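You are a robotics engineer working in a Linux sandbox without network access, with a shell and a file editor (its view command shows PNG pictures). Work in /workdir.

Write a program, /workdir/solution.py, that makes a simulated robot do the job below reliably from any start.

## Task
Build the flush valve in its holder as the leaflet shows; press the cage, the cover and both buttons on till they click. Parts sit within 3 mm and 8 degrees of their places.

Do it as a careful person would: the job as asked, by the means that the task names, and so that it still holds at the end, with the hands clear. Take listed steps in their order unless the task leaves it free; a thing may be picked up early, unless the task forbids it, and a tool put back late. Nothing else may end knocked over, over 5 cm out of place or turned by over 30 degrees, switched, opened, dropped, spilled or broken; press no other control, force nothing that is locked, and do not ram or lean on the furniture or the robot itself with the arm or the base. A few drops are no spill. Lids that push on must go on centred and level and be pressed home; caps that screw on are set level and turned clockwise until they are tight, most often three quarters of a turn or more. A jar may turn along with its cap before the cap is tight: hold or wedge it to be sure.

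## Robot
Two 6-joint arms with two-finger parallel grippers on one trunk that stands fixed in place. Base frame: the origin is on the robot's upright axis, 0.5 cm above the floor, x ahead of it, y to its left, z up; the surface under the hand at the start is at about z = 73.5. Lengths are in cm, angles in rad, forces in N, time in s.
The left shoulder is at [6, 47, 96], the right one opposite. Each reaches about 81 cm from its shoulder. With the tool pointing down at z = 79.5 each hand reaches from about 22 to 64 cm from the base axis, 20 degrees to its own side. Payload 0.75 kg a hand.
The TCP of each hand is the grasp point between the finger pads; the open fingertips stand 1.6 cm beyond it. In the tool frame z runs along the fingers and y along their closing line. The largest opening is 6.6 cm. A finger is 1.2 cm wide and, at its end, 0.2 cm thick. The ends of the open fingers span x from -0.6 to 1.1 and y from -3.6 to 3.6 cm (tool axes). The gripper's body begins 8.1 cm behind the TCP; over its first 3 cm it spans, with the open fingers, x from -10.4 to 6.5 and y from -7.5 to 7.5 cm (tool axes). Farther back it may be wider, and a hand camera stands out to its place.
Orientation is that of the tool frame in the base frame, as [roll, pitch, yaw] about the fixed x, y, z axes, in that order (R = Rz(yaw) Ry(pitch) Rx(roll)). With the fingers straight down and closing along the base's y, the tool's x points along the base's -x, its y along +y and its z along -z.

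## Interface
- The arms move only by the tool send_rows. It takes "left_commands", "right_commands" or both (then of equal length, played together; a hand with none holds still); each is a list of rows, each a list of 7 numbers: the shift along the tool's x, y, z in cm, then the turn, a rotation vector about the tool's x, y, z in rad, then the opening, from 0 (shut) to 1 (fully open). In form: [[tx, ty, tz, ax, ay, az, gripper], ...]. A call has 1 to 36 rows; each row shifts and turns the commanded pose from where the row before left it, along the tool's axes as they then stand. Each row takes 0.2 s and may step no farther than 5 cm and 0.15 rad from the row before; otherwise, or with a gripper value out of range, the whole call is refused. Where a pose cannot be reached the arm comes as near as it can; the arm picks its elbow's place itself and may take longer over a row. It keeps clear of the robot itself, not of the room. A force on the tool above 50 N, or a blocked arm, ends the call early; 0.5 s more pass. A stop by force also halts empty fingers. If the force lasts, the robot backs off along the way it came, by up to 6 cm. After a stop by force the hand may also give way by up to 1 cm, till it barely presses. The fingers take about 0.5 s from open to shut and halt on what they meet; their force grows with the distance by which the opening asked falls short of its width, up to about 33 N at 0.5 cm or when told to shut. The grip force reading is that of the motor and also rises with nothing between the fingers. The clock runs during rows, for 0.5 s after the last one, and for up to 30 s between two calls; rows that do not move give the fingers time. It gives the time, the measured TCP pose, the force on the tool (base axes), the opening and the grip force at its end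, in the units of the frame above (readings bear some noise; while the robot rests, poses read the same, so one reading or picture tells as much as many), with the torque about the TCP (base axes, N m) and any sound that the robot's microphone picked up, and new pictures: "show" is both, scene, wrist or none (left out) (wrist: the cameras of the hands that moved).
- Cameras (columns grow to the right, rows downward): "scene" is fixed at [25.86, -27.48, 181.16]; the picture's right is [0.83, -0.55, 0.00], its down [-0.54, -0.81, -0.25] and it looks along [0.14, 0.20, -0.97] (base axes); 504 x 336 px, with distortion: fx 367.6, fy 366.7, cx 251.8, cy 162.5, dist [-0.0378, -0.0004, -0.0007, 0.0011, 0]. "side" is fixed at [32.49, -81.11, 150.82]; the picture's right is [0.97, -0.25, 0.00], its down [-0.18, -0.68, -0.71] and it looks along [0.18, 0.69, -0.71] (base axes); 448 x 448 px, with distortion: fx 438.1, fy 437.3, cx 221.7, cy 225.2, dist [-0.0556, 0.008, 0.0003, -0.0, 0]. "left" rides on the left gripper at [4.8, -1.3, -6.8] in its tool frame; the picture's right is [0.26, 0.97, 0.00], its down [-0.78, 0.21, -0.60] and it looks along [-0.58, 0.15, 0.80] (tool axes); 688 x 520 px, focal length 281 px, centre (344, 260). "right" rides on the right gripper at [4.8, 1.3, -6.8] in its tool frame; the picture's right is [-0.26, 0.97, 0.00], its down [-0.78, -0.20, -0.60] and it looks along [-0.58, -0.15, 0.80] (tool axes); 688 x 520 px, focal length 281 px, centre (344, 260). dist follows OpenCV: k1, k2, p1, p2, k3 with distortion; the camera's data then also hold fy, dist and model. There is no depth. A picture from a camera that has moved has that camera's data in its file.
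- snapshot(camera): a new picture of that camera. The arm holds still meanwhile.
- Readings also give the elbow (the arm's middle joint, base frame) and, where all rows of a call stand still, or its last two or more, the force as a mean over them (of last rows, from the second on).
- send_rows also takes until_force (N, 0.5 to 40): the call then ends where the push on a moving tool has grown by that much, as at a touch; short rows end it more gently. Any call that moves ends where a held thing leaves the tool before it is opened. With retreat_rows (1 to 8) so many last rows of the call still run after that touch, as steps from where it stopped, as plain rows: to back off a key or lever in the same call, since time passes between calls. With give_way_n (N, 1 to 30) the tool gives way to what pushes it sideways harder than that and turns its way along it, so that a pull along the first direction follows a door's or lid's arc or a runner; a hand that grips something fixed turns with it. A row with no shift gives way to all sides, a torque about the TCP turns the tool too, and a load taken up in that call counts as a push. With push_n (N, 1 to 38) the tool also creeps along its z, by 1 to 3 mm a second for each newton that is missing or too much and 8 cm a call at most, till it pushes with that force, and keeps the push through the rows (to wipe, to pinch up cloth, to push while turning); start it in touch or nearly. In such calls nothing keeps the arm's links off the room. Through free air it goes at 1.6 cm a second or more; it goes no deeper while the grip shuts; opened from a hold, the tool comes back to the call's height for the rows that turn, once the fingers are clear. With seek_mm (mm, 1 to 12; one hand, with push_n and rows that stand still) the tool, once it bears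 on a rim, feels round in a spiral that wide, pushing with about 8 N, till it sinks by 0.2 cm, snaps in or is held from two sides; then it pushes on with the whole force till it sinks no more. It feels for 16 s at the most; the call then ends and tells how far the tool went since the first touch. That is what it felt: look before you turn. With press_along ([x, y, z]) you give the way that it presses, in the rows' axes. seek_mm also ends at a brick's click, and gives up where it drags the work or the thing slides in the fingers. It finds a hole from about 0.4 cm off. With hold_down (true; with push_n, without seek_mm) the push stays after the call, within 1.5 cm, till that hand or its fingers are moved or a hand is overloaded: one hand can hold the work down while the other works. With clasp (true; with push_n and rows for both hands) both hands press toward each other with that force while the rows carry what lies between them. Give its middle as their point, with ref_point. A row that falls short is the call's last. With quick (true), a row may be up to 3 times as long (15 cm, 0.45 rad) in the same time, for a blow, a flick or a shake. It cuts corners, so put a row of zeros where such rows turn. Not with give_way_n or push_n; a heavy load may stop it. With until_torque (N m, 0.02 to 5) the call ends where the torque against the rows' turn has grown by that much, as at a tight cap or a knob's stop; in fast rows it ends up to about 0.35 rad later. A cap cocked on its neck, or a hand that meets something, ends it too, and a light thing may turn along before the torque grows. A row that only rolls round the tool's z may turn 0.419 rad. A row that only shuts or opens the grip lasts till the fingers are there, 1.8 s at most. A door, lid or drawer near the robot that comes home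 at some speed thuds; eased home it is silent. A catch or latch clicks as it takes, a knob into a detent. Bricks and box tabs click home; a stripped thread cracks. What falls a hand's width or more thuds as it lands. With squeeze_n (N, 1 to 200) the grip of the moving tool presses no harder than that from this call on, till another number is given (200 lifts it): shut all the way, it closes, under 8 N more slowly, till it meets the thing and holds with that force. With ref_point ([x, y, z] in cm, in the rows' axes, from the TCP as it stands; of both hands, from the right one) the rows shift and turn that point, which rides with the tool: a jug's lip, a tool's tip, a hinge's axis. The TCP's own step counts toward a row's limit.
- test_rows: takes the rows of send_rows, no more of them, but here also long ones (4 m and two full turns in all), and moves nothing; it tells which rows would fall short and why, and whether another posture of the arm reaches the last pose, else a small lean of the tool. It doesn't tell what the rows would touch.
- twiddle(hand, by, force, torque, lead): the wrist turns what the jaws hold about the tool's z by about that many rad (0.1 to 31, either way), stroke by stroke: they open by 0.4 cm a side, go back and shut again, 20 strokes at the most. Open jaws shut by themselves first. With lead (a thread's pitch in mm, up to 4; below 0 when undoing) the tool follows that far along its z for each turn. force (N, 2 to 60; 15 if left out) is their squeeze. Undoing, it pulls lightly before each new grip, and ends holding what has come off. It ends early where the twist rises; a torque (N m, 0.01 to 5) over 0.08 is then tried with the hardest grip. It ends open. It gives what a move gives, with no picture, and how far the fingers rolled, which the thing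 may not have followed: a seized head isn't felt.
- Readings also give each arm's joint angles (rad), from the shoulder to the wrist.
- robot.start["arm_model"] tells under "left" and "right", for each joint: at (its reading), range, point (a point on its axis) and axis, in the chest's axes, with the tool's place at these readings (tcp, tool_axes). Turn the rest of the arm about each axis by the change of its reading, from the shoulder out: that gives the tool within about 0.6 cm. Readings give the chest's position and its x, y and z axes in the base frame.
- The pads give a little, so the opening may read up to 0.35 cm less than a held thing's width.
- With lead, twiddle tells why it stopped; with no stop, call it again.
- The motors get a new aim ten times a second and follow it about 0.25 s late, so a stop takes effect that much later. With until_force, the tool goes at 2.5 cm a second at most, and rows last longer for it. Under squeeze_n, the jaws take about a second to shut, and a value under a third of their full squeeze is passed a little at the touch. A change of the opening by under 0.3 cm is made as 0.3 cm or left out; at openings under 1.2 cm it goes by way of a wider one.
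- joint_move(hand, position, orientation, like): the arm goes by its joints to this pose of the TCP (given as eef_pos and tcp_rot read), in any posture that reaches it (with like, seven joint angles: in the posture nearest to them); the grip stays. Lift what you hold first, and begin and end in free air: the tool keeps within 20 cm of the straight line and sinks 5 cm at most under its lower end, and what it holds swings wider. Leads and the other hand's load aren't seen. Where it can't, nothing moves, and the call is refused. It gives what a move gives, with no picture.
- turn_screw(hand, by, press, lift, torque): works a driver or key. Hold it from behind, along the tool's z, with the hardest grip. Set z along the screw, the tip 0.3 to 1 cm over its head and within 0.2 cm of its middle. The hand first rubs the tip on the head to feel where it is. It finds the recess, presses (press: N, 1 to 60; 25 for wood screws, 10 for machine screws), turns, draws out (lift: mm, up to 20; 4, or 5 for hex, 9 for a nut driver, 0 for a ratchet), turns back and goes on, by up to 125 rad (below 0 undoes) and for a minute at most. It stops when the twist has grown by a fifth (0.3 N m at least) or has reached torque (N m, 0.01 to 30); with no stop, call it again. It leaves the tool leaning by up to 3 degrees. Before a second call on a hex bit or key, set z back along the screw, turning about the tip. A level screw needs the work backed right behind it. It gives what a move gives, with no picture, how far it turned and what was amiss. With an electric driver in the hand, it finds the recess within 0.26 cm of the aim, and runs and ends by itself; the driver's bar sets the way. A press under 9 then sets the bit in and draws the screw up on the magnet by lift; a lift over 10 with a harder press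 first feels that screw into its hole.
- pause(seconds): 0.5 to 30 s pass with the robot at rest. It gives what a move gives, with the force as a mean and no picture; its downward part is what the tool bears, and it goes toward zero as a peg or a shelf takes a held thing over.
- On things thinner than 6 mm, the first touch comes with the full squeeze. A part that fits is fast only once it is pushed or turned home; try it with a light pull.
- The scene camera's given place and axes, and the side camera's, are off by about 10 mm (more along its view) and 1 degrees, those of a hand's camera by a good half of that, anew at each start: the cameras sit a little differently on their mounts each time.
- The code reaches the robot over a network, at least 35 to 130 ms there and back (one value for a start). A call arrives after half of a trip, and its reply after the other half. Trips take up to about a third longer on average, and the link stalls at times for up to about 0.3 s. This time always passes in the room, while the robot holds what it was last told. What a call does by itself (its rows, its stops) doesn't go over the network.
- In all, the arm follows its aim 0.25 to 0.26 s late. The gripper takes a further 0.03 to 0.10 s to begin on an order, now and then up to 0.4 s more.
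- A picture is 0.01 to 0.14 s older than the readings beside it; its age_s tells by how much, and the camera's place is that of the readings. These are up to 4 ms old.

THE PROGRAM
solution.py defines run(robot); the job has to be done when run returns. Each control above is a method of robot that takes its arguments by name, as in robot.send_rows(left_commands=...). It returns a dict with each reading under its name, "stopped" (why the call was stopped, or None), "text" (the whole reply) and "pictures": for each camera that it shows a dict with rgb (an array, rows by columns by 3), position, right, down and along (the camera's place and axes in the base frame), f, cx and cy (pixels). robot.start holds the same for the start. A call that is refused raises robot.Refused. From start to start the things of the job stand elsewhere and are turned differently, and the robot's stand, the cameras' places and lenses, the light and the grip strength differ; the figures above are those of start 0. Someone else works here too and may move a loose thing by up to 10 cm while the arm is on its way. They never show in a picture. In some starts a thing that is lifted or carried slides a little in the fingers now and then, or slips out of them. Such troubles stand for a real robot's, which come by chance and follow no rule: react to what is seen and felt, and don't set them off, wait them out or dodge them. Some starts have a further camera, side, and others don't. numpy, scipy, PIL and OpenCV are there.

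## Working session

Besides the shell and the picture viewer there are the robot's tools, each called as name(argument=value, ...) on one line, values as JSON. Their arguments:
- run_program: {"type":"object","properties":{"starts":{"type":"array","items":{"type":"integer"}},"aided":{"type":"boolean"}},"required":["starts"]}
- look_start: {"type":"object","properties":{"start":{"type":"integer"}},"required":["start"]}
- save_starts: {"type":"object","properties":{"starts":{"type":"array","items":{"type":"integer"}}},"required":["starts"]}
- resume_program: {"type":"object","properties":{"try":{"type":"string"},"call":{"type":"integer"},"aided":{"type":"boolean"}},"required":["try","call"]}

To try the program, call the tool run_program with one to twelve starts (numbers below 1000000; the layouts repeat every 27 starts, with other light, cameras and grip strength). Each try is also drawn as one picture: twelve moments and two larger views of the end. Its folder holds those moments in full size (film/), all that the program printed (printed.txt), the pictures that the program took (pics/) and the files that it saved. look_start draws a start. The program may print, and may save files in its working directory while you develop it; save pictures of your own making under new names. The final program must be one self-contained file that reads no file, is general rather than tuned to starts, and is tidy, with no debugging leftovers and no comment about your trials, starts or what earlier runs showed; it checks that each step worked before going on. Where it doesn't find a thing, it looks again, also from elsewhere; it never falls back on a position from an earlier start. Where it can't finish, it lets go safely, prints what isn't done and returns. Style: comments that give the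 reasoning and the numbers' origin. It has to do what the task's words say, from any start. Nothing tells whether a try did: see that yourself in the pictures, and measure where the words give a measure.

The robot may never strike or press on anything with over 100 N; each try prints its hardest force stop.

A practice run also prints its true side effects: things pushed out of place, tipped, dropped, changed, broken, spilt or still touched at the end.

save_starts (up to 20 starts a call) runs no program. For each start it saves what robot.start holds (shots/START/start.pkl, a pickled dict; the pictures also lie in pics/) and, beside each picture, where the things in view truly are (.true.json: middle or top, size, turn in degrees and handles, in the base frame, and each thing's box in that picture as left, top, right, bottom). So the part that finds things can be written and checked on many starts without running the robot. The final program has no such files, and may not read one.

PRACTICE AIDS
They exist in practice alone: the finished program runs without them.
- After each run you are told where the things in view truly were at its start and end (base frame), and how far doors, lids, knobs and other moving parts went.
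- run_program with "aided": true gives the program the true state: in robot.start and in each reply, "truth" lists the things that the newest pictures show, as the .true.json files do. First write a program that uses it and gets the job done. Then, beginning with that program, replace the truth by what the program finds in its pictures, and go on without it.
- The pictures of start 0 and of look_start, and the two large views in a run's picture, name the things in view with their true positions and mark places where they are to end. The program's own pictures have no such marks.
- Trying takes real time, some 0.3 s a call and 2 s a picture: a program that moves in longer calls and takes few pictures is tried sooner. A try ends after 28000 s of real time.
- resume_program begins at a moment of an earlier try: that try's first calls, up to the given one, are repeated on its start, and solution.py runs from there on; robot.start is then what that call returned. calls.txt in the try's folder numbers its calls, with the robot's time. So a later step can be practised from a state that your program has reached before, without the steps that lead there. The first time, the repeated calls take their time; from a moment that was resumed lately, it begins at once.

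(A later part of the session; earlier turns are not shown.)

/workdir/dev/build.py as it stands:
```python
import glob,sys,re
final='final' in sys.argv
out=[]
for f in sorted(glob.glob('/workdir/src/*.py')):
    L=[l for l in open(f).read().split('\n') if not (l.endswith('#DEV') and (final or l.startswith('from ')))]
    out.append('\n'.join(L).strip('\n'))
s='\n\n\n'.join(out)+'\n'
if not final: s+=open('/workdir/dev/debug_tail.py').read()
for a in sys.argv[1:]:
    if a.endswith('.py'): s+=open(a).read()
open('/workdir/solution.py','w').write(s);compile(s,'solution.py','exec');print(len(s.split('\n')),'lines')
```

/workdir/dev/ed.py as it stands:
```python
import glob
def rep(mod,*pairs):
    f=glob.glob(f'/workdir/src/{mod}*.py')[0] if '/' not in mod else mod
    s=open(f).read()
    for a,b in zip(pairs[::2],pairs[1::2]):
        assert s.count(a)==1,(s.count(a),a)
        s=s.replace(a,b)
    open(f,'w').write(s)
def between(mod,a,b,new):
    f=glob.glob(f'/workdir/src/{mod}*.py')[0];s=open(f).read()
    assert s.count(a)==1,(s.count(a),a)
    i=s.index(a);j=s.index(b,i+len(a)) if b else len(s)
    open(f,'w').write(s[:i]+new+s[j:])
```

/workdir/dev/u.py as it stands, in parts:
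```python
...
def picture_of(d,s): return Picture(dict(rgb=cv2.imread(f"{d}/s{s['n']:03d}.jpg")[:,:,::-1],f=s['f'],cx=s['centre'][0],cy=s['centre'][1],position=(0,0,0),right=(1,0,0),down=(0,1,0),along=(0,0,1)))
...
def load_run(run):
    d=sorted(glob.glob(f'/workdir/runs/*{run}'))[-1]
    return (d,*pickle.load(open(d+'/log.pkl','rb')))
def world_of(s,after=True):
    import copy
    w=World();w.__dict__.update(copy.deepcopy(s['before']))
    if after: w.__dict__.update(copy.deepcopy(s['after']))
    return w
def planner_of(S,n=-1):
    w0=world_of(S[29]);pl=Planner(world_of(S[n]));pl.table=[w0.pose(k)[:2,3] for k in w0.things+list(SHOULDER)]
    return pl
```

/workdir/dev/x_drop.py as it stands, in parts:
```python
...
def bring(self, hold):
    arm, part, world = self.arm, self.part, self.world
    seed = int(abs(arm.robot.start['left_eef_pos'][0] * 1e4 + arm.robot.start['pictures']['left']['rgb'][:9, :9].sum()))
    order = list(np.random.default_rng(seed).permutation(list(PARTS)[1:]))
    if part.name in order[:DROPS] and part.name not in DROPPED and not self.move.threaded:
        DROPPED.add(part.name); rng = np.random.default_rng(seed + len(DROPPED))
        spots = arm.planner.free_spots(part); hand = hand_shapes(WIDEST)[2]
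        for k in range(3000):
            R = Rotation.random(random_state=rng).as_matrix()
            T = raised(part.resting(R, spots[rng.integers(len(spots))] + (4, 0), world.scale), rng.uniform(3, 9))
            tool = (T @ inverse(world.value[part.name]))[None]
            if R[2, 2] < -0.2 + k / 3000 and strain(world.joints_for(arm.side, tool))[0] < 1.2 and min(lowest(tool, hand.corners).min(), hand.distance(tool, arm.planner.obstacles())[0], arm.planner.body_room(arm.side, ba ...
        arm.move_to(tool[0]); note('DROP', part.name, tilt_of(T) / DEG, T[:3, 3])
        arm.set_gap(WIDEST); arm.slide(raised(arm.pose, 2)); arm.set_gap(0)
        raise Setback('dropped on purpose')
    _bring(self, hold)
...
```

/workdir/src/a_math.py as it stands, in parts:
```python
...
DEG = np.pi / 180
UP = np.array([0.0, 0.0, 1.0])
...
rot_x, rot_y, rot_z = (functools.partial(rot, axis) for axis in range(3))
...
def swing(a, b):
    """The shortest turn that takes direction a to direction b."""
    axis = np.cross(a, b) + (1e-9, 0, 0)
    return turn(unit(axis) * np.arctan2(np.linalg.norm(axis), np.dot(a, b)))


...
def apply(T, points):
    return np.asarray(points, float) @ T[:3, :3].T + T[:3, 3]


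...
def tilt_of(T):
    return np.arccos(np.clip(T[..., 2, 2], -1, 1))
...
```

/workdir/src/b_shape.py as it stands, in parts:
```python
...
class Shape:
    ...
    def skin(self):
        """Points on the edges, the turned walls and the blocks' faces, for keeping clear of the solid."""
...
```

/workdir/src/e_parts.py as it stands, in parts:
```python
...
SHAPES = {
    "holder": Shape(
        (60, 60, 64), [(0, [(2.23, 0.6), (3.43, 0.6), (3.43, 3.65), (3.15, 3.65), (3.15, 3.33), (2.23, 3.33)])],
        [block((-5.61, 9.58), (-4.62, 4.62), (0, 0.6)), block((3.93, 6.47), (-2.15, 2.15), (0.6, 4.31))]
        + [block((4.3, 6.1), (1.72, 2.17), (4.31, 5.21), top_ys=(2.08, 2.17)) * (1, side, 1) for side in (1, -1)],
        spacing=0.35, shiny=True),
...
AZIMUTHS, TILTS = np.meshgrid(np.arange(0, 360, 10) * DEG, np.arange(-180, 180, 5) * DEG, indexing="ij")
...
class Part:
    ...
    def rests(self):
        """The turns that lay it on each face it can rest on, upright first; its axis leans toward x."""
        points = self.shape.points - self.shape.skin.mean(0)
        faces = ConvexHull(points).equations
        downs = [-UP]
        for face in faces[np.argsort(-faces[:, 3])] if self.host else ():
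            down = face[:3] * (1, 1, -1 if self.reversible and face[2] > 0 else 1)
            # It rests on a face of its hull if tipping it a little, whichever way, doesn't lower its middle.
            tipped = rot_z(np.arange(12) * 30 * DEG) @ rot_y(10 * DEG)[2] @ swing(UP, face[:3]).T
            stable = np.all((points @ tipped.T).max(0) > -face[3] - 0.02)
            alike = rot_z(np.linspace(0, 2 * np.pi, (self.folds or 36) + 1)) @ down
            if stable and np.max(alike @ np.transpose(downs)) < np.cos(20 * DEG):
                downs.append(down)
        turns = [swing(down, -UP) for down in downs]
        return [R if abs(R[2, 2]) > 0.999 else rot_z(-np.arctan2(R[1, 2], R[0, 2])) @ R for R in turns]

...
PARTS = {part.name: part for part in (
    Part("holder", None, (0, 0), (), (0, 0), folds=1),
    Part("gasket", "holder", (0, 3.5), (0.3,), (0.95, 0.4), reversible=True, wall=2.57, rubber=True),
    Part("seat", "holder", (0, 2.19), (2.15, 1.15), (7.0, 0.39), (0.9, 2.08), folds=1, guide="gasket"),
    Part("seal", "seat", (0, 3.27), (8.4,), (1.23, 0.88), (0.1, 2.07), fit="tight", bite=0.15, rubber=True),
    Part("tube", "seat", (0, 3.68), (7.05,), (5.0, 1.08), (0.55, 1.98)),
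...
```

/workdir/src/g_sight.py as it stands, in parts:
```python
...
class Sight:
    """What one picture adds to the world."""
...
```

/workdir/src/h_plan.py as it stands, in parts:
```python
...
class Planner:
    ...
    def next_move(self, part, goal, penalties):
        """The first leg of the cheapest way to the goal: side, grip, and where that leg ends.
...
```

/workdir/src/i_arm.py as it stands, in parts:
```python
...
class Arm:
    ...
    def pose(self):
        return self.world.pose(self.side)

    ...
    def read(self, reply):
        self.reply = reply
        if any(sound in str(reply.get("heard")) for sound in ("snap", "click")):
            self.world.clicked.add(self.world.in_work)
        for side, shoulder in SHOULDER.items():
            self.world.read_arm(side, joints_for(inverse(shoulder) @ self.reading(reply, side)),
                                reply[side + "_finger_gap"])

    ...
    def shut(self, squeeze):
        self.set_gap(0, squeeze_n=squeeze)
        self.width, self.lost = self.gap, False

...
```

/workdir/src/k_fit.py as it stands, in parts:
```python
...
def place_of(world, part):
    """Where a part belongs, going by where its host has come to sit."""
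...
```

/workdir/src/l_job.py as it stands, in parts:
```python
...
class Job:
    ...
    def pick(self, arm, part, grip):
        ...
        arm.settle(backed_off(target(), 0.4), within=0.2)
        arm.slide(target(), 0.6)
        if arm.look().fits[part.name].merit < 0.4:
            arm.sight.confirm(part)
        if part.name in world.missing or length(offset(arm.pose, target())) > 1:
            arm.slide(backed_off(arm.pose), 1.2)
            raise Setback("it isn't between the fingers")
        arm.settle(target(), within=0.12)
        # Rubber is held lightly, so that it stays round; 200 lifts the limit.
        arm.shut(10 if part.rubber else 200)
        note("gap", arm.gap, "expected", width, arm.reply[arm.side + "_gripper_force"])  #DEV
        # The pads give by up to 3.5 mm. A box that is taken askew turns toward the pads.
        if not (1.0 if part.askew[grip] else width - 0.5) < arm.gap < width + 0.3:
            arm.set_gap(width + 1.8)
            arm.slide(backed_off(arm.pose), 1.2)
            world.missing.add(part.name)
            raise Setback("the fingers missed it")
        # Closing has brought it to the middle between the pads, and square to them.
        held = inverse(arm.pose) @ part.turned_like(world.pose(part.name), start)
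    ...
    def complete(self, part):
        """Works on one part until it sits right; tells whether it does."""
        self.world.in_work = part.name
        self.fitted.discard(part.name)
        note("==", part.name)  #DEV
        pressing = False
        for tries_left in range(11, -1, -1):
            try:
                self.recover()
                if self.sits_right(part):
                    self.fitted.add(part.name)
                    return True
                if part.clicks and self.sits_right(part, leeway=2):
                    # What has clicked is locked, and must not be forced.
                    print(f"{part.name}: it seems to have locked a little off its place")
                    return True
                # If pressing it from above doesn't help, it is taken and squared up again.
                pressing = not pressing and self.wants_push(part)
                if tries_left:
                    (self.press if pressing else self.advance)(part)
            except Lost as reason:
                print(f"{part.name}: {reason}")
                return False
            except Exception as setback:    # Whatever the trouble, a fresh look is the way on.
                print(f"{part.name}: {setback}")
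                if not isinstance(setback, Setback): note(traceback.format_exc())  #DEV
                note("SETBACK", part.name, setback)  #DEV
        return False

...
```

View /tmp/a.png

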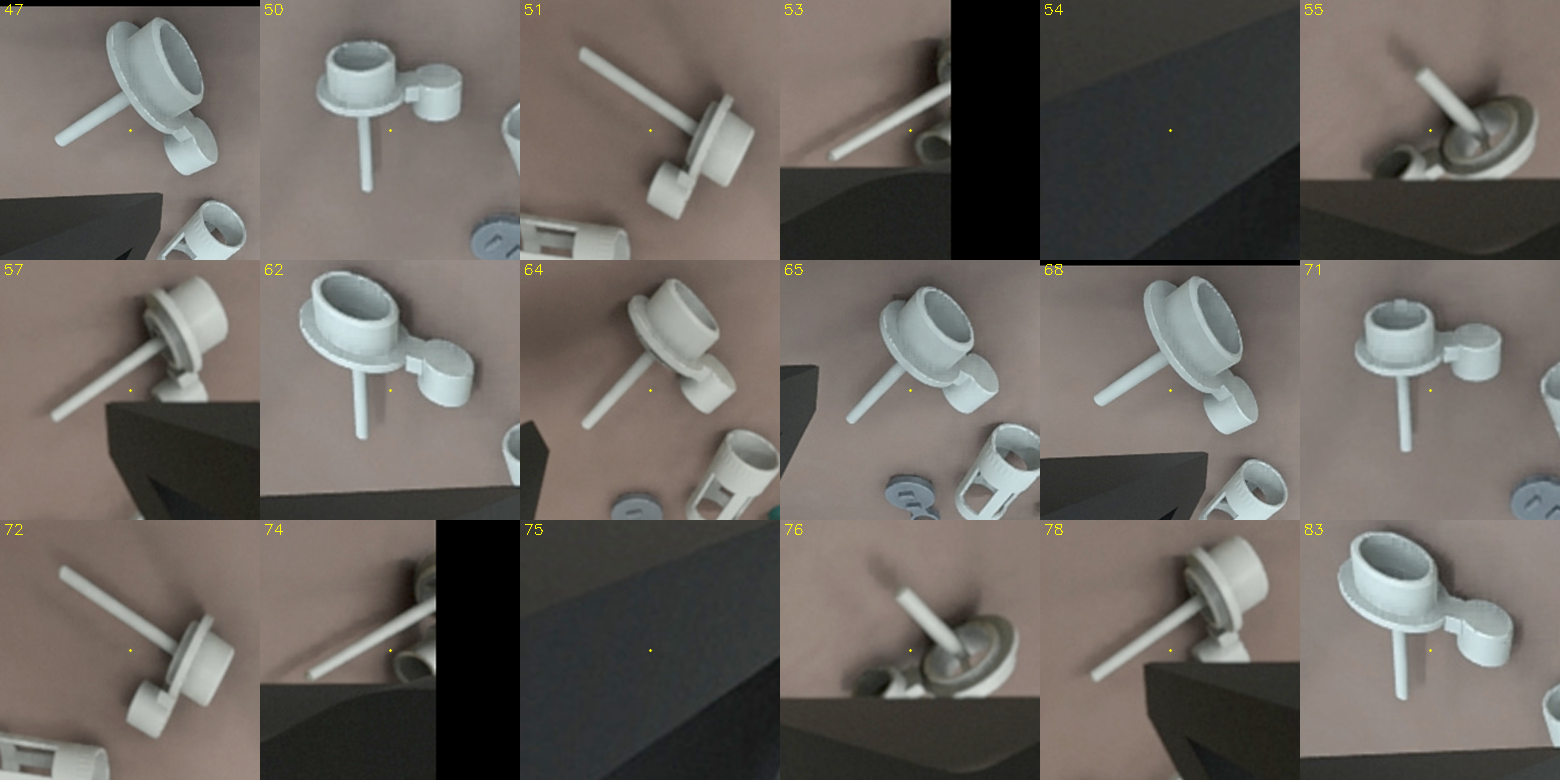

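```bash
cd /workdir && cat > /tmp/t.py <<'E'
from u import *
def rests(self,tip,near,tol):
        points = self.shape.points - self.shape.skin.mean(0)
        faces = ConvexHull(points).equations
        downs = [-UP]
        for face in faces[np.argsort(-faces[:, 3])] if self.host else ():
            down = face[:3] * (1, 1, -1 if self.reversible and face[2] > 0 else 1)
            tipped = rot_z(np.arange(12) * 30 * DEG) @ rot_y(tip * DEG)[2] @ swing(UP, face[:3]).T
            stable = np.all((points @ tipped.T).max(0) > -face[3] - tol)
            alike = rot_z(np.linspace(0, 2 * np.pi, (self.folds or 36) + 1)) @ down
            if stable and np.max(alike @ np.transpose(downs)) < np.cos(near * DEG):
                downs.append(down)
        return [(round(float(np.arccos(-d[2])/DEG)),round(float(np.arctan2(-d[1],-d[0])/DEG))) for d in downs]
for a in [(10,20,.02),(10,14,.02),(5,14,.02),(4,14,.03)]:
    print(a)
    for p in PARTS.values(): print('  ',p.name,rests(p,*a) if p.name in('seat','cover','seal','tube','funnel','cage') else len(rests(p,*a)),end=';')
    print()
print(SHAPES['seat'].skin.mean(0))
E
dev/py /tmp/t.py
```

```text
(10, 20, 0.02)
   holder 1;   gasket 2;   seat [(0, 0), (106, 98), (106, -98), (68, 105), (68, -105), (25, -180), (33, 138), (33, -138), (106, 22), (106, -22), (68, 0)];   seal [(0, 0), (180, 0)];   tube [(0, 0), (99, 147), (180, -180)];   green float 2;   blue float 2;   cage [(0, 0), (90, -100), (90, -122), (90, -77), (90, -145), (180, 180)];   pipe 2;   cover [(0, 0), (180, 180), (90, 100), (90, -100), (90, 0)];   funnel [(0, 0), (180, -180), (79, -125)];   big button 4;   small button 4;
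(10, 14, 0.02)
   holder 1;   gasket 2;   seat [(0, 0), (106, 98), (106, -98), (90, 104), (90, -104), (68, 105), (68, -105), (25, -180), (30, 146), (30, -146), (42, 125), (42, -125), (106, 22), (106, -22), (106, 7), (106, -7), (68, 0)];   seal [(0, 0), (180, 0)];   tube [(0, 0), (99, 147), (180, -180)];   green float 2;   blue float 2;   cage [(0, 0), (90, -100), (90, -114), (90, -86), (90, -128), (90, -72), (90, -142), (180, 180)];   pipe 2;   cover [(0, 0), (180, 180), (90, 100), (90, -100), (90, 0)];   funnel [(0, 0), (180, -180), (79, -125)];   big button 4;   small button 4;
(5, 14, 0.02)
   holder 1;   gasket 2;   seat [(0, 0), (106, 98), (106, -98), (90, 104), (90, -104), (68, 105), (68, -105), (25, -180), (46, 120), (46, -120), (30, 146), (30, -146), (106, 22), (106, -22), (106, 7), (106, -7), (68, 15), (68, -15), (133, 176), (90, 180)];   seal [(0, 0), (180, 0), (144, -28), (91, -17)];   tube [(0, 0), (99, 147), (180, -180)];   green float 2;   blue float 2;   cage [(0, 0), (90, -100), (90, -114), (90, -86), (90, -128), (90, -72), (90, -142), (180, 180)];   pipe 2;   cover [(0, 0), (180, 180), (55, 101), (55, -101), (90, 100), (90, -100), (90, 11), (90, -11), (90, -180)];   funnel [(0, 0), (180, -180), (79, -125)];   big button 5;   small button 7;
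(4, 14, 0.03)
   holder 1;   gasket 2;   seat [(0, 0), (106, 98), (106, -98), (90, 104), (90, -104), (68, 105), (68, -105), (25, -180), (46, 120), (46, -120), (30, 146), (30, -146), (106, 51), (106, -51), (106, 27), (106, -27), (106, 12), (106, -12), (68, 21), (68, -21), (68, 5), (133, 167), (133, -167), (90, 176)];   seal [(0, 0), (180, 0), (144, -28), (91, -31)];   tube [(0, 0), (99, 147), (180, -180)];   green float 2;   blue float 3;   cage [(0, 0), (90, -100), (90, -114), (90, -86), (90, -128), (90, -72), (90, -142), (180, 180)];   pipe 2;   cover [(0, 0), (180, 180), (159, 90), (159, -90), (55, 101), (55, -101), (90, 100), (90, -100), (90, 19), (90, -19), (90, 3), (90, 176)];   funnel [(0, 0), (180, -180), (79, -125)];   big button 6;   small button 8;
[ 1.29 -0.    3.1 ]
```

```bash
cd /workdir && cat > /tmp/e.py <<'E'
from ed import *
rep('e', "< np.cos(20 * DEG):", "< np.cos(15 * DEG):")
rep('l', """        # Rubber is held lightly, so that it stays round; 200 lifts the limit.
        arm.shut(10 if part.rubber else 200)
""", """        # 200 lifts the limit. Rubber is held lightly, so that it stays round; a wide disc folds at about 8 N.
        arm.shut(200 if not part.rubber else 10 if width < 3 else 3)
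""", "for tries_left in range(11, -1, -1):", "for tries_left in range(16, -1, -1):")
E
dev/py /tmp/e.py; cat > /tmp/t.py <<'E'
from u import *
d,S,C=load_run('028_start200')
for n in (47,50,51,64):
    s=S[n];w=world_of(s,False);si=Sight(w,picture_of(d,s),s['camera'].split()[0]);t=time.time();si.read(True)
    print(n,w.missing,w.trust['seat'],apply(w.pose('seat'),SHAPES['seat'].middle),tilt_of(w.pose('seat'))/DEG,time.time()-t)
pl=planner_of(S,64);pl.world=w
from k_fit import place_of
t=time.time();print(pl.next_move(PARTS['seat'],place_of(w,PARTS['seat']),np.zeros((2,*TILTS.shape)))[:2],time.time()-t)
E
dev/py /tmp/t.py; n=$(grep "DROP pipe" runs/028_start222/log.txt | cut -d' ' -f1); W=150 dev/lg 028_start222 $n 700 'aim|#|settle'
```

```text
47 set() 0.9795940919665354 [ 32.7  -12.56   2.42] 90.02698360955615 3.892129421234131
50 set() 1.1578596817773 [ 32.61 -12.6    2.42] 90.1776745612068 2.842411518096924
51 set() 1.1161890548926598 [ 32.61 -12.46   2.42] 90.46700761084841 3.104604721069336
64 set() 1.048476723747299 [ 32.62 -12.51   2.42] 90.00726798296316 3.4700429439544678
plan seat right tilt 105 stops 1 costs 0.0 2.17
('right', (np.int64(27), np.int64(57))) 4.220180511474609
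473 DROP pipe 88.39 [41.1 4.9 9.2]
476 !! {'heard': 'thud'}
476 SETBACK pipe dropped on purpose
478 travel room 1.18 1.18 9.00
538 choose [3.1 3.1 2.8 2.7 3.7 3.6 3.4]
538 choose [3.6 2.3 3.3 3.4 3.6 2.9 3.2 5.2 3.3 3. 2.3 2.7 2.5 3.5 2.2 2.4 3.6 2.6 2.5 3.1 2.8 2.2 2. 2.2 3.3 3.4 3.4 3.1 2.9 3.4 2.5 2.6 2. 2.1 2.4 1
538 placed [0. 5.3] [-1.3 -5.3 24.1 -10.7 -3.2 -0.3]
538 SETBACK pipe it is on the valve
538 plan pipe right tilt 65 stops 0 costs 0.30 0.52
545 gap 0.00 expected 2.47 22.60
547 SETBACK pipe the fingers missed it
607 choose [2.7 2.7 3.1 2.6 4.1 4.3 3.7]
607 choose [3.2 2.5 2.9 2.9 3.2 5.2 4.7 3.6 3.3 3.3 3.9 3.6 2.6 2.3 2. 3. 3.4 3. 4. 3.5 3.4 3.4 3. 2.5 3.1 4.2 3.4 3.4 2.8 2.5 3.6 3.5 2.8 2.1 1.9 2.6
607 placed [0. 5.] [ 0.5 0.2 14.2 -13.8 -3.2 -0.4]
607 SETBACK pipe it is on the valve
607 plan pipe right tilt 85 stops 0 costs 0.18 0.58
614 gap 0.00 expected 2.47 25.10
616 SETBACK pipe the fingers missed it
678 choose [3.2 3.2 3. 3.6 3. 3.3 3.2]
678 choose [3.3 2.5 2.9 2.4 2.3 2.6 2.7 3.2 3.5 2.4 1.6 3.2 2.6 3.3 2.6 2.2 3.2 3.6 3.2 3.4 3.6 2.4 2.1 1.6 2.8 3.8 3.5 3.6 3.3 3.2 2.3 2.6 2.1 2.4 2.
678 placed [0. 2.8] [ 2.3 3. 13.2 36.4 -13.8 4.6]
680 sim 1163.00 real 1414.61 pictures 259
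```

```bash
cd /workdir && cat dev/x_until.py && cat > /tmp/x3.py <<'E'

E
sed 's/order = list(np.random.default_rng(seed).permutation(list(PARTS)\[1:\]))/order = ["seal", "seat"]/' dev/x_drop.py > dev/x_drop2.py; python3 dev/build.py dev/x_drop2.py dev/x_until.py
```

```text
UNTIL = 3
_build = Job.build
def build(self, steps):
    self.scout.survey(self.robot.start)
    self.scout.find(set(PARTS))
    all(self.complete(part) for part in steps[:UNTIL])
    self.fitted |= {p.name for p in steps[UNTIL:]}
Job.build = build
2479 lines
```

run_program(starts=[198,200,201,216,218,219,220,221], aided=true)

```text
start 198: the program ran to its end; ended at 324 s after 187 calls; force stops 0; side effects: none; picture: runs/029_start198/film.png
truly, at the start (base frame, cm): tank gasket middle [33.7, 2.5, 73.5], turned -141.0 degrees; valve seat middle [39.9, 18.3, 78.7], turned 88.0 degrees; valve seal middle [61.4, 11.0, 73.6], turned -33.0 degrees; lift tube middle [54.1, 32.5, 76.6], turned -2.0 degrees; green float middle [64.7, 41.3, 74.0], turned -57.0 degrees; blue float middle [63.2, 25.0, 74.4], turned 10.0 degrees; overflow pipe middle [51.6, -22.9, 78.9], turned -92.0 degrees; overflow funnel middle [27.2, -12.1, 74.4], turned 110.0 degrees; valve cage middle [53.0, -14.3, 75.5], turned 36.0 degrees; top cover middle [45.0, -14.3, 74.1], turned -83.0 degrees; big button middle [43.6, 7.6, 73.7], turned -15.0 degrees; small button middle [62.5, -11.2, 73.7], turned -115.0 degrees
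truly, at the end (base frame, cm): tank gasket middle [52.8, 3.6, 76.8], turned 148.0 degrees; valve seat middle [52.9, 1.7, 80.9], turned -89.0 degrees; valve seal middle [52.9, 3.6, 78.9], turned 90.0 degrees; lift tube middle [54.1, 32.5, 76.6], turned -2.0 degrees; green float middle [64.7, 41.3, 74.0], turned -57.0 degrees; blue float middle [63.2, 25.0, 74.4], turned 10.0 degrees; overflow pipe middle [51.6, -22.9, 78.9], turned -92.0 degrees; overflow funnel middle [27.2, -12.1, 74.4], turned 110.0 degrees; valve cage middle [53.0, -14.3, 75.5], turned 36.0 degrees; top cover middle [45.0, -14.3, 74.1], turned -83.0 degrees; big button middle [43.6, 7.6, 73.7], turned -15.0 degrees; small button middle [62.5, -11.2, 73.7], turned -115.0 degrees
seat: dropped on purpose
seal: dropped on purpose
The valve is built.
187 sim 323.80 real 466.52 pictures 81

start 200: the program ran to its end; ended at 357 s after 204 calls; force stops 0; side effects: none; picture: runs/029_start200/film.png
truly, at the start (base frame, cm): tank gasket middle [35.0, 3.4, 73.6], turned 116.0 degrees; valve seat middle [57.1, 27.5, 78.9], turned 19.0 degrees; valve seal middle [66.8, 10.7, 73.7], turned 119.0 degrees; lift tube middle [45.7, 29.1, 76.7], turned 147.0 degrees; green float middle [59.7, 41.5, 74.1], turned 62.0 degrees; blue float middle [43.8, 39.3, 74.5], turned 100.0 degrees; overflow pipe middle [57.7, -12.4, 79.1], turned -102.0 degrees; overflow funnel middle [53.6, -6.2, 74.5], turned 2.0 degrees; valve cage middle [44.4, -10.2, 75.7], turned 74.0 degrees; top cover middle [48.4, -20.4, 74.3], turned -6.0 degrees; big button middle [58.9, -17.5, 73.8], turned 74.0 degrees; small button middle [67.9, -34.8, 73.8], turned 62.0 degrees
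truly, at the end (base frame, cm): tank gasket middle [48.9, 10.2, 76.9], turned 119.0 degrees; valve seat middle [49.0, 8.3, 81.0], turned -86.0 degrees; valve seal middle [48.9, 10.2, 79.1], turned 154.0 degrees; lift tube middle [45.7, 29.1, 76.7], turned 147.0 degrees; green float middle [59.7, 41.5, 74.1], turned 62.0 degrees; blue float middle [43.8, 39.3, 74.5], turned 100.0 degrees; overflow pipe middle [57.7, -12.4, 79.1], turned -102.0 degrees; overflow funnel middle [53.6, -6.2, 74.5], turned 2.0 degrees; valve cage middle [42.0, -13.2, 75.7], turned -130.0 degrees; top cover middle [48.4, -20.4, 74.3], turned -6.0 degrees; big button middle [58.9, -17.5, 73.8], turned 74.0 degrees; small button middle [67.9, -34.8, 73.8], turned 62.0 degrees
seat: dropped on purpose
seal: dropped on purpose
The valve is built.
204 sim 356.80 real 526.99 pictures 90

start 201: the program ran to its end; ended at 665 s after 407 calls; force stops 0; side effects: none; picture: runs/029_start201/film.png
truly, at the start (base frame, cm): tank gasket middle [34.8, 34.9, 73.7], turned -27.0 degrees; valve seat middle [44.6, 16.0, 78.8], turned 11.0 degrees; valve seal middle [64.7, 8.8, 73.8], turned -128.0 degrees; lift tube middle [51.5, 39.7, 76.7], turned -165.0 degrees; green float middle [43.6, -0.4, 74.2], turned 5.0 degrees; blue float middle [48.5, 24.6, 74.6], turned 101.0 degrees; overflow pipe middle [62.2, -13.9, 78.9], turned -104.0 degrees; overflow funnel middle [37.7, -15.0, 74.6], turned -109.0 degrees; valve cage middle [34.1, 6.4, 75.7], turned 59.0 degrees; top cover middle [51.2, -20.5, 74.3], turned -46.0 degrees; big button middle [54.3, -31.7, 73.9], turned -11.0 degrees; small button middle [60.2, -31.1, 73.9], turned 73.0 degrees
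truly, at the end (base frame, cm): tank gasket middle [50.9, 8.2, 76.9], turned 43.0 degrees; valve seat middle [51.0, 6.4, 80.8], turned -86.0 degrees; valve seal middle [50.8, 8.2, 79.0], turned 149.0 degrees; lift tube middle [51.5, 39.7, 76.7], turned -165.0 degrees; green float middle [43.6, -0.4, 74.2], turned 5.0 degrees; blue float middle [48.5, 24.6, 74.6], turned 101.0 degrees; overflow pipe middle [62.2, -13.9, 78.9], turned -104.0 degrees; overflow funnel middle [37.7, -15.0, 74.6], turned -109.0 degrees; valve cage middle [34.1, 6.4, 75.7], turned 59.0 degrees; top cover middle [51.2, -20.5, 74.3], turned -46.0 degrees; big button middle [54.3, -31.7, 73.9], turned -11.0 degrees; small button middle [60.2, -31.1, 73.9], turned 73.0 degrees
seat: dropped on purpose
seal: dropped on purpose
The valve is built.
407 sim 664.60 real 937.58 pictures 132

start 216: the program ran to its end; ended at 546 s after 308 calls; force stops 0; side effects: none; picture: runs/029_start216/film.png
truly, at the start (base frame, cm): tank gasket middle [37.9, 27.3, 74.0], turned -77.0 degrees; valve seat middle [33.5, -11.0, 79.5], turned -29.0 degrees; valve seal middle [21.2, 15.6, 74.1], turned -152.0 degrees; lift tube middle [48.9, 18.6, 77.3], turned -138.0 degrees; green float middle [43.7, 4.5, 74.5], turned -172.0 degrees; blue float middle [61.9, 26.2, 74.9], turned -7.0 degrees; overflow pipe middle [66.4, -23.4, 79.7], turned -99.0 degrees; overflow funnel middle [39.3, -47.0, 74.9], turned 74.0 degrees; valve cage middle [49.4, -49.3, 76.1], turned -70.0 degrees; top cover middle [45.5, -27.5, 74.7], turned -150.0 degrees; big button middle [46.3, -39.5, 74.2], turned -172.0 degrees; small button middle [40.7, -20.0, 74.2], turned 1.0 degrees
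truly, at the end (base frame, cm): tank gasket middle [49.4, -7.6, 77.5], turned -7.0 degrees; valve seat middle [49.5, -9.6, 81.7], turned -86.0 degrees; valve seal middle [49.4, -7.6, 79.6], turned -166.0 degrees; lift tube middle [48.9, 18.6, 77.3], turned -138.0 degrees; green float middle [43.7, 4.5, 74.5], turned -172.0 degrees; blue float middle [61.9, 26.2, 74.9], turned -7.0 degrees; overflow pipe middle [66.4, -23.4, 79.7], turned -99.0 degrees; overflow funnel middle [39.3, -47.0, 74.9], turned 74.0 degrees; valve cage middle [49.4, -49.3, 76.1], turned -70.0 degrees; top cover middle [45.5, -27.5, 74.7], turned -150.0 degrees; big button middle [46.3, -39.5, 74.2], turned -172.0 degrees; small button middle [40.7, -20.0, 74.2], turned 1.0 degrees
seat: dropped on purpose
seal: dropped on purpose
seal: the left arm fell short (stopped in row 12 (left hand): the held thing left the tool; the commanded pose is now the measured one)
seal: the left arm fell short (stopped in row 14 (left hand): the held thing left the tool; the commanded pose is now the measured one)
The valve is built.
308 sim 545.80 real 699.89 pictures 116

start 218: the program ran to its end; ended at 443 s after 264 calls; force stops 0; side effects: none; picture: runs/029_start218/film.png
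truly, at the start (base frame, cm): tank gasket middle [31.3, -4.9, 74.1], turned 113.0 degrees; valve seat middle [34.1, 13.8, 79.3], turned -169.0 degrees; valve seal middle [57.3, -4.7, 74.2], turned -164.0 degrees; lift tube middle [44.3, 4.8, 77.2], turned 63.0 degrees; green float middle [39.0, -10.7, 74.6], turned 158.0 degrees; blue float middle [55.4, 5.5, 75.0], turned -127.0 degrees; overflow pipe middle [48.7, -30.4, 79.5], turned -84.0 degrees; overflow funnel middle [55.1, -27.7, 75.0], turned 38.0 degrees; valve cage middle [58.0, -39.6, 76.1], turned 155.0 degrees; top cover middle [52.8, -17.7, 74.8], turned 104.0 degrees; big button middle [65.3, -48.2, 74.3], turned 107.0 degrees; small button middle [34.4, -35.0, 74.3], turned 62.0 degrees
truly, at the end (base frame, cm): tank gasket middle [49.1, -4.4, 77.4], turned -156.0 degrees; valve seat middle [49.0, -6.3, 81.4], turned -94.0 degrees; valve seal middle [49.1, -4.4, 79.5], turned -85.0 degrees; lift tube middle [44.3, 4.8, 77.2], turned 63.0 degrees; green float middle [39.0, -10.7, 74.6], turned 158.0 degrees; blue float middle [55.4, 5.5, 75.0], turned -127.0 degrees; overflow pipe middle [49.2, -31.0, 79.5], turned -86.0 degrees; overflow funnel middle [56.2, -28.5, 75.0], turned 53.0 degrees; valve cage middle [58.0, -39.6, 76.1], turned 155.0 degrees; top cover middle [53.0, -17.5, 74.8], turned 107.0 degrees; big button middle [65.3, -48.2, 74.3], turned 107.0 degrees; small button middle [34.4, -35.0, 74.3], turned 62.0 degrees
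seat: dropped on purpose
seal: dropped on purpose
The valve is built.
264 sim 442.50 real 745.72 pictures 99

start 219: the program ran to its end; ended at 513 s after 294 calls; force stops 0; side effects: none; picture: runs/029_start219/film.png
truly, at the start (base frame, cm): tank gasket middle [58.5, 19.2, 74.5], turned -105.0 degrees; valve seat middle [35.0, 3.9, 79.7], turned 108.0 degrees; valve seal middle [55.6, -9.9, 74.6], turned -169.0 degrees; lift tube middle [50.6, 32.3, 77.6], turned 90.0 degrees; green float middle [56.8, 45.1, 75.0], turned -175.0 degrees; blue float middle [47.8, 46.5, 75.4], turned 110.0 degrees; overflow pipe middle [45.7, -10.8, 79.9], turned -65.0 degrees; overflow funnel middle [34.5, -22.3, 75.4], turned -174.0 degrees; valve cage middle [62.7, 3.3, 76.5], turned -167.0 degrees; top cover middle [60.7, -34.8, 75.1], turned 111.0 degrees; big button middle [40.6, -7.5, 74.7], turned -137.0 degrees; small button middle [64.3, -5.0, 74.7], turned -6.0 degrees
truly, at the end (base frame, cm): tank gasket middle [53.6, 7.4, 77.8], turned 174.0 degrees; valve seat middle [53.5, 5.5, 81.8], turned -94.0 degrees; valve seal middle [53.6, 7.3, 79.9], turned -167.0 degrees; lift tube middle [50.6, 32.3, 77.6], turned 90.0 degrees; green float middle [56.8, 45.1, 75.0], turned -175.0 degrees; blue float middle [47.8, 46.5, 75.4], turned 110.0 degrees; overflow pipe middle [45.7, -10.8, 79.9], turned -65.0 degrees; overflow funnel middle [34.5, -22.3, 75.4], turned -174.0 degrees; valve cage middle [62.7, 3.3, 76.5], turned -167.0 degrees; top cover middle [60.7, -34.8, 75.1], turned 111.0 degrees; big button middle [40.6, -7.5, 74.7], turned -137.0 degrees; small button middle [64.3, -5.0, 74.7], turned -6.0 degrees
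seat: dropped on purpose
seal: dropped on purpose
seal: the right arm fell short (stopped in row 7 (right hand): the held thing left the tool; the commanded pose is now the measured one)
The valve is built.
294 sim 512.90 real 769.24 pictures 112

start 220: the program ran to its end; ended at 144 s after 67 calls; force stops 0; side effects: none; picture: runs/029_start220/film.png
truly, at the start (base frame, cm): tank gasket middle [27.1, 19.8, 75.4], turned -39.0 degrees; valve seat middle [39.3, 16.4, 80.8], turned 123.0 degrees; valve seal middle [51.6, 43.1, 75.5], turned -26.0 degrees; lift tube middle [63.7, 21.6, 78.6], turned 36.0 degrees; green float middle [56.5, 22.4, 75.9], turned 2.0 degrees; blue float middle [33.6, 1.1, 76.3], turned 25.0 degrees; overflow pipe middle [47.9, -25.2, 81.0], turned -63.0 degrees; overflow funnel middle [54.0, -49.7, 76.3], turned 11.0 degrees; valve cage middle [55.6, -18.0, 77.5], turned -80.0 degrees; top cover middle [35.2, -9.2, 76.1], turned 25.0 degrees; big button middle [45.7, -13.3, 75.6], turned -136.0 degrees; small button middle [35.8, -19.5, 75.6], turned 151.0 degrees
truly, at the end (base frame, cm): tank gasket middle [47.5, -0.8, 78.8], turned 20.0 degrees; valve seat middle [32.7, 14.7, 80.2], turned 57.0 degrees; valve seal middle [51.6, 43.1, 75.5], turned -26.0 degrees; lift tube middle [63.7, 21.6, 78.6], turned 36.0 degrees; green float middle [56.5, 22.4, 75.9], turned 2.0 degrees; blue float middle [33.6, 1.1, 76.3], turned 25.0 degrees; overflow pipe middle [47.9, -25.2, 81.0], turned -63.0 degrees; overflow funnel middle [54.0, -49.7, 76.3], turned 11.0 degrees; valve cage middle [55.6, -18.0, 77.5], turned -80.0 degrees; top cover middle [35.2, -9.2, 76.1], turned 25.0 degrees; big button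 middle [45.7, -13.3, 75.6], turned -136.0 degrees; small button middle [35.8, -19.5, 75.6], turned 151.0 degrees
seat: dropped on purpose
seat: the left arm can't reach there
seat: the left arm's way is blocked
seat: the left arm's way is blocked
seat: the left arm's way is blocked
seat: the left arm's way is blocked
seat: the left arm's way is blocked
seat: the left arm's way is blocked
seat: the left arm's way is blocked
seat: the left arm's way is blocked
seat: the left arm's way is blocked
seat: the left arm's way is blocked
seat: the left arm's way is blocked
seat: the left arm's way is blocked
seat: the left arm's way is blocked
seat: the left arm's way is blocked
Not fitted: seat, seal
67 sim 144.40 real 227.14 pictures 46

start 221: the program ran to its end; ended at 412 s after 227 calls; force stops 0; side effects: none; picture: runs/029_start221/film.png
truly, at the start (base frame, cm): tank gasket middle [56.8, 21.6, 74.7], turned 14.0 degrees; valve seat middle [32.3, 39.0, 80.1], turned 69.0 degrees; valve seal middle [55.7, 52.3, 74.8], turned 98.0 degrees; lift tube middle [50.4, 30.4, 77.9], turned 2.0 degrees; green float middle [57.5, 6.6, 75.2], turned -32.0 degrees; blue float middle [39.9, 24.8, 75.6], turned -47.0 degrees; overflow pipe middle [66.3, -11.6, 80.2], turned -102.0 degrees; overflow funnel middle [49.7, -32.9, 75.6], turned -31.0 degrees; valve cage middle [48.9, -14.2, 76.8], turned 20.0 degrees; top cover middle [25.1, -0.9, 75.4], turned -21.0 degrees; big button middle [45.8, -3.5, 74.9], turned -134.0 degrees; small button middle [63.7, -3.6, 74.9], turned 124.0 degrees
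truly, at the end (base frame, cm): tank gasket middle [47.1, 9.4, 78.1], turned -37.0 degrees; valve seat middle [47.4, 7.4, 82.2], turned -82.0 degrees; valve seal middle [47.1, 9.4, 80.2], turned 9.0 degrees; lift tube middle [50.4, 30.4, 77.9], turned 2.0 degrees; green float middle [57.5, 6.6, 75.2], turned -32.0 degrees; blue float middle [39.9, 24.8, 75.6], turned -47.0 degrees; overflow pipe middle [66.3, -11.6, 80.2], turned -102.0 degrees; overflow funnel middle [49.7, -32.9, 75.6], turned -31.0 degrees; valve cage middle [97.0, -36.5, 76.8], turned -9.0 degrees; top cover middle [25.1, -0.9, 75.4], turned -21.0 degrees; big button middle [45.8, -3.5, 74.9], turned -134.0 degrees; small button middle [63.7, -3.6, 74.9], turned 124.0 degrees
seat: dropped on purpose
seal: dropped on purpose
seal: it has left the fingers
The valve is built.
227 sim 412.30 real 556.63 pictures 93
```

```bash
cd /workdir && n=$(grep "DROP seat" runs/029_start220/log.txt | cut -d' ' -f1); W=130 dev/lg 029_start220 $((n-3)) 700 'aim|settle' | head -16; for r in 201 216 218 219 221; do echo "--- $r";  grep "SETBACK\|DROP\|plan \|gap \|travel\|thud" runs/029_start$r/log.txt | sed -n '/DROP/,$p' | cut -c1-80 | head -34; done
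```

```text
58 #45 l 7 seat:0.70/0.4
60 DROP seat 98.59 [28.3 10. 12.9]
63 SETBACK seat dropped on purpose
64 SETBACK seat the left arm can't reach there
64 plan seat left tilt 90 stops 0 costs 0.01 0.21
64 travel room -0.02 0.79 4.68
64 SETBACK seat the left arm's way is blocked
64 plan seat left tilt 90 stops 0 costs 0.01 0.21
64 travel room -0.02 0.79 4.68
64 SETBACK seat the left arm's way is blocked
64 plan seat left tilt 90 stops 0 costs 0.01 0.21
64 travel room -0.02 0.79 4.68
64 SETBACK seat the left arm's way is blocked
64 plan seat left tilt 90 stops 0 costs 0.01 0.21
64 travel room -0.02 0.79 4.68
64 SETBACK seat the left arm's way is blocked
--- 201
64 DROP seat 105.91 [41.1 25.3 14.2]
67 SETBACK seat dropped on purpose
74 plan seat left tilt -120 stops 1 costs 0.00 3.05
84 gap 3.93 expected 3.91 32.80
86 travel room 0.51 0.51 0.81
92 plan seat left tilt 70 stops 0 costs 0.53 0.52
101 gap 0.59 expected 0.73 33.00
104 travel room 0.20 0.20 1.68
139 plan seal left tilt 45 stops 0 costs 2.96 4.72
146 gap 1.55 expected 1.65 8.90
149 DROP seal 88.95 [40.1 19.4 7. ]
152 SETBACK seal dropped on purpose
156 plan seal left askew 110.00 tilt 140.00 34.65 3.50
169 gap 3.77 expected 3.89 4.50
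177 plan seal left askew 100.00 tilt 140.00 34.64 3.50
184 gap 3.86 expected 3.89 3.20
192 plan seal left askew 90.00 tilt 140.00 34.64 3.50
201 gap 3.88 expected 3.89 4.90
210 plan seal left askew 80.00 tilt 140.00 34.64 3.51
217 gap 3.78 expected 3.89 3.10
225 plan seal left askew 70.00 tilt 140.00 34.64 3.51
234 gap 3.84 expected 3.89 5.20
242 plan seal left askew 280.00 tilt 140.00 34.64 3.51
250 gap 3.86 expected 3.89 2.40
258 plan seal left askew 50.00 tilt 140.00 34.64 3.49
265 gap 3.77 expected 3.89 13.20
276 plan seal left askew 40.00 tilt 140.00 34.64 3.49
286 gap 3.88 expected 3.89 3.60
296 plan seal left tilt 45 stops 0 costs 1.88 4.70
306 gap 1.65 expected 1.65 8.50
340 plan seal left tilt 80 stops 0 costs 1.80 3.52
347 gap 1.64 expected 1.65 10.20
--- 216
59 DROP seat 96.44 [36. -4.3 15.8]
62 SETBACK seat dropped on purpose
64 travel room -0.36 -0.36 5.34
67 plan seat left tilt 65 stops 0 costs 0.00 0.00
74 gap 0.66 expected 0.80 33.10
76 travel room 1.24 1.24 1.61
111 plan seal left tilt 45 stops 0 costs 2.05 4.81
119 gap 1.72 expected 1.80 9.60
122 DROP seal 101.06 [34.3 -0.5 10.6]
125 SETBACK seal dropped on purpose
131 plan seal left askew 110.00 tilt 140.00 34.59 3.83
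138 gap 4.22 expected 4.22 3.40
142 SETBACK seal the left arm fell short (stopped in row 12 (left hand): the hel
146 plan seal right askew 250.00 tilt 140.00 34.59 3.80
153 gap 4.09 expected 4.22 2.10
161 plan seal left askew 120.00 tilt 140.00 34.59 3.80
171 gap 4.22 expected 4.22 3.70
179 plan seal left askew 120.00 tilt 140.00 34.59 3.80
185 gap 4.22 expected 4.22 4.70
193 plan seal left askew 120.00 tilt 140.00 34.59 3.80
200 gap 4.22 expected 4.22 4.00
209 plan seal left askew 320.00 tilt 140.00 34.59 3.80
217 gap 4.22 expected 4.22 5.20
228 plan seal left tilt 45 stops 0 costs 1.66 4.78
236 gap 1.35 expected 1.80 10.00
240 SETBACK seal the left arm fell short (stopped in row 14 (left hand): the hel
256 plan seal right tilt 45 stops 0 costs 1.65 4.69
263 gap 1.68 expected 1.80 8.40
--- 218
59 DROP seat 101.27 [46.6 -20.2 11.7]
62 SETBACK seat dropped on purpose
69 plan seat right tilt 115 stops 1 costs 0.89 2.66
79 gap 4.08 expected 4.05 33.20
81 travel room -2.26 -2.26 2.45
87 plan seat left tilt 80 stops 0 costs 0.00 0.65
98 gap 0.66 expected 0.76 33.30
134 plan seal right tilt 40 stops 0 costs 8.55 5.29
143 gap 1.68 expected 1.72 9.30
145 travel room 1.44 1.44 3.14
146 DROP seal 95.42 [35.8 -1.5 8.4]
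149 SETBACK seal dropped on purpose
153 plan seal left tilt 45 stops 0 costs 1.69 4.80
164 gap 1.29 expected 1.72 9.50
198 plan seal right tilt 80 stops 0 costs 1.75 3.88
206 gap 1.53 expected 1.72 9.10
--- 219
59 DROP seat 98.61 [45.4 30.8 12.1]
60 !! {'heard': 'thud'}
62 SETBACK seat dropped on purpose
66 plan seat left tilt 35 stops 0 costs 0.00 0.00
74 gap 0.65 expected 0.75 33.20
77 travel room 1.33 1.33 1.66
110 plan seal right tilt 45 stops 0 costs 1.69 6.33
116 gap 1.61 expected 1.70 9.30
119 DROP seal 93.62 [49.6 -25.6 10.6]
122 SETBACK seal dropped on purpose
126 plan seal right askew 290.00 tilt 140.00 34.62 3.46
133 gap 3.95 expected 4.00 5.00
134 SETBACK seal the right arm fell short (stopped in row 7 (right hand): the he
138 plan seal right askew 280.00 tilt 140.00 34.61 3.46
145 gap 3.87 expected 4.00 3.40
153 plan seal right askew 250.00 tilt 140.00 34.62 3.46
161 gap 3.87 expected 4.00 2.90
169 plan seal right askew 220.00 tilt 140.00 34.62 3.46
176 gap 3.87 expected 4.00 2.80
184 plan seal right askew 220.00 tilt 135.00 33.40 3.46
191 gap 3.87 expected 4.00 3.30
201 plan seal right tilt 45 stops 0 costs 1.75 6.31
207 gap 1.72 expected 1.70 10.70
239 plan seal left tilt 80 stops 0 costs 1.93 3.56
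249 gap 1.38 expected 1.70 7.00
--- 221
57 DROP seat 89.28 [43.3 -16.9 14.4]
60 SETBACK seat dropped on purpose
65 plan seat right tilt 80 stops 1 costs 0.77 2.27
72 gap 0.67 expected 0.78 33.20
74 travel room -1.59 -1.59 4.00
80 plan seat left tilt 10 stops 0 costs 0.00 0.00
88 gap 0.63 expected 0.78 32.70
123 plan seal left tilt 45 stops 0 costs 1.69 4.67
123 travel room 1.46 1.46 6.25
130 gap 1.66 expected 1.75 9.80
135 DROP seal 101.35 [40. -12.6 10.9]
138 SETBACK seal dropped on purpose
144 plan seal right askew 260.00 tilt 140.00 34.62 3.63
151 gap 4.11 expected 4.13 3.60
152 SETBACK seal it has left the fingers
156 plan seal right askew 220.00 tilt 140.00 34.59 3.63
163 gap 4.14 expected 4.13 4.10
175 plan seal left tilt 45 stops 0 costs 1.75 4.70
181 gap 1.70 expected 1.75 8.50
```

```bash
cd /workdir && grep -h "SETBACK" runs/0{18,19,20,21,22,23,24,25,26,27}_*/log.txt | sed -E 's/^[0-9]+ SETBACK //; s/\(stopped in row [0-9]+ \((left|right) hand\)//; s/(left|right) arm/arm/' | cut -c1-70 | grep -v purpose | sort | uniq -c | sort -rn; grep -l "blocked\|can't reach" runs/0{18,19,20,21,22,23,24,25,26,27}_*/log.txt; ls -d runs/0{18,19,20,21,22,23,24,25,26,27}_* | wc -l
```

```text
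     19 seal the arm can't reach there
     13 seal the arm fell short (out of reach)
     10 pipe 3.4391809061311394 is not a number from 0 to 1
     10 pipe 3.4342832620224657 is not a number from 0 to 1
      8 seal it has turned too far in the fingers
      8 cage no grip reaches it
      7 big button it doesn't go in
      6 seal the fingers missed it
      4 small button no grip reaches it
      4 seat it has turned too far in the fingers
      4 seal the arm fell short : the held thing left the tool; the commanded 
      3 gasket it isn't between the fingers
      3 cover it isn't between the fingers
      2 small button the fingers missed it
      2 seat the arm fell short : the held thing left the tool; the commanded 
      2 pipe it doesn't go in
      2 green float it isn't between the fingers
      2 cage 2.7448233714336374 is not a number from 0 to 1
      1 tube it isn't between the fingers
      1 tube it doesn't show clearly
      1 small button it isn't between the fingers
      1 small button it has turned too far in the fingers
      1 seat the arm can't reach there
      1 seal it isn't between the fingers
      1 seal it has left the fingers
      1 pipe the arm can't reach there
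      1 pipe it doesn't show clearly in the hand
      1 pipe 3.7802303667681803 is not a number from 0 to 1
      1 pipe 3.5979496541774907 is not a number from 0 to 1
      1 pipe 3.4500919465843607 is not a number from 0 to 1
      1 pipe 3.449683793781229 is not a number from 0 to 1
      1 gasket it doesn't go in
      1 funnel the arm can't reach there
      1 funnel it isn't between the fingers
      1 funnel it doesn't go in
      1 cover the arm fell short : the held thing left the tool; the commanded
      1 cover the arm can't reach there
      1 cover it has turned too far in the fingers
      1 cover it doesn't show clearly in the hand
      1 cage the arm fell short : the held thing left the tool; the commanded 
      1 cage it isn't between the fingers
      1 cage it has left the fingers
      1 cage 2.835484120170485 is not a number from 0 to 1
      1 cage 2.772061165223656 is not a number from 0 to 1
      1 cage 2.7421017186078043 is not a number from 0 to 1
      1 cage 2.6987963553306242 is not a number from 0 to 1
      1 cage 2.687143861772874 is not a number from 0 to 1
      1 cage 2.580109584581201 is not a number from 0 to 1
      1 big button the fingers missed it
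      1 big button the arm fell short : the held thing left the tool; the comm
      1 big button no grip reaches it
      1 big button it isn't between the fingers
      1 big button it doesn't show clearly
runs/018_start31/log.txt
runs/020_start86/log.txt
runs/020_start87/log.txt
runs/021_start108/log.txt
runs/021_start110/log.txt
runs/021_start111/log.txt
runs/021_start112/log.txt
runs/021_start113/log.txt
runs/022_start91/log.txt
runs/025_start120/log.txt
92
```

```bash
cd /workdir && for r in 022_start91 025_start120; do grep -B4 -A3 "can't reach" runs/$r/log.txt | cut -c1-110 | head -12; echo; done; grep -c "can't reach" runs/021_*/log.txt
```

```text
413 #162 r 1 cover:0.31/2.0 pipe:0.35/1.1
413 refit in hand 0.45 4.19
414 #163 l 9 cover:0.36/1.9
414 SETBACK cover it doesn't show clearly in the hand
415 SETBACK cover the right arm can't reach there
415 plan cover left tilt 80 stops 0 costs 1.28 1.47
415 travel room 0.27 0.53 9.00
418 #164 l 2 cover:0.32/1.9

371 sink 3 [-0.3 -1. 11.5 -0.1 0.2 0. ] [-4.2, 6.6, 7.6] 1.55
372 sink 7 [-0.4 -0.7 11.5 -0.1 0.2 0. ] [0.0, 1.4, 8.0] 1.55
373 sink 11 [-0.4 -0.4 11.4 -0.1 0.3 0. ] [4.7, -7.5, 9.0] 1.55
374 sink 15 [-0. 2. 4.9 0.7 0.4 -0. ] [3.5, -3.7, 11.6] 1.57
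374 SETBACK pipe the left arm can't reach there
374 plan pipe right tilt 80 stops 0 costs 0.46 0.61
374 travel room 0.09 0.09 9.00
377 #152 r 2

runs/021_start108/log.txt:8
runs/021_start109/log.txt:0
runs/021_start110/log.txt:2
runs/021_start111/log.txt:1
runs/021_start112/log.txt:1
runs/021_start113/log.txt:1
```

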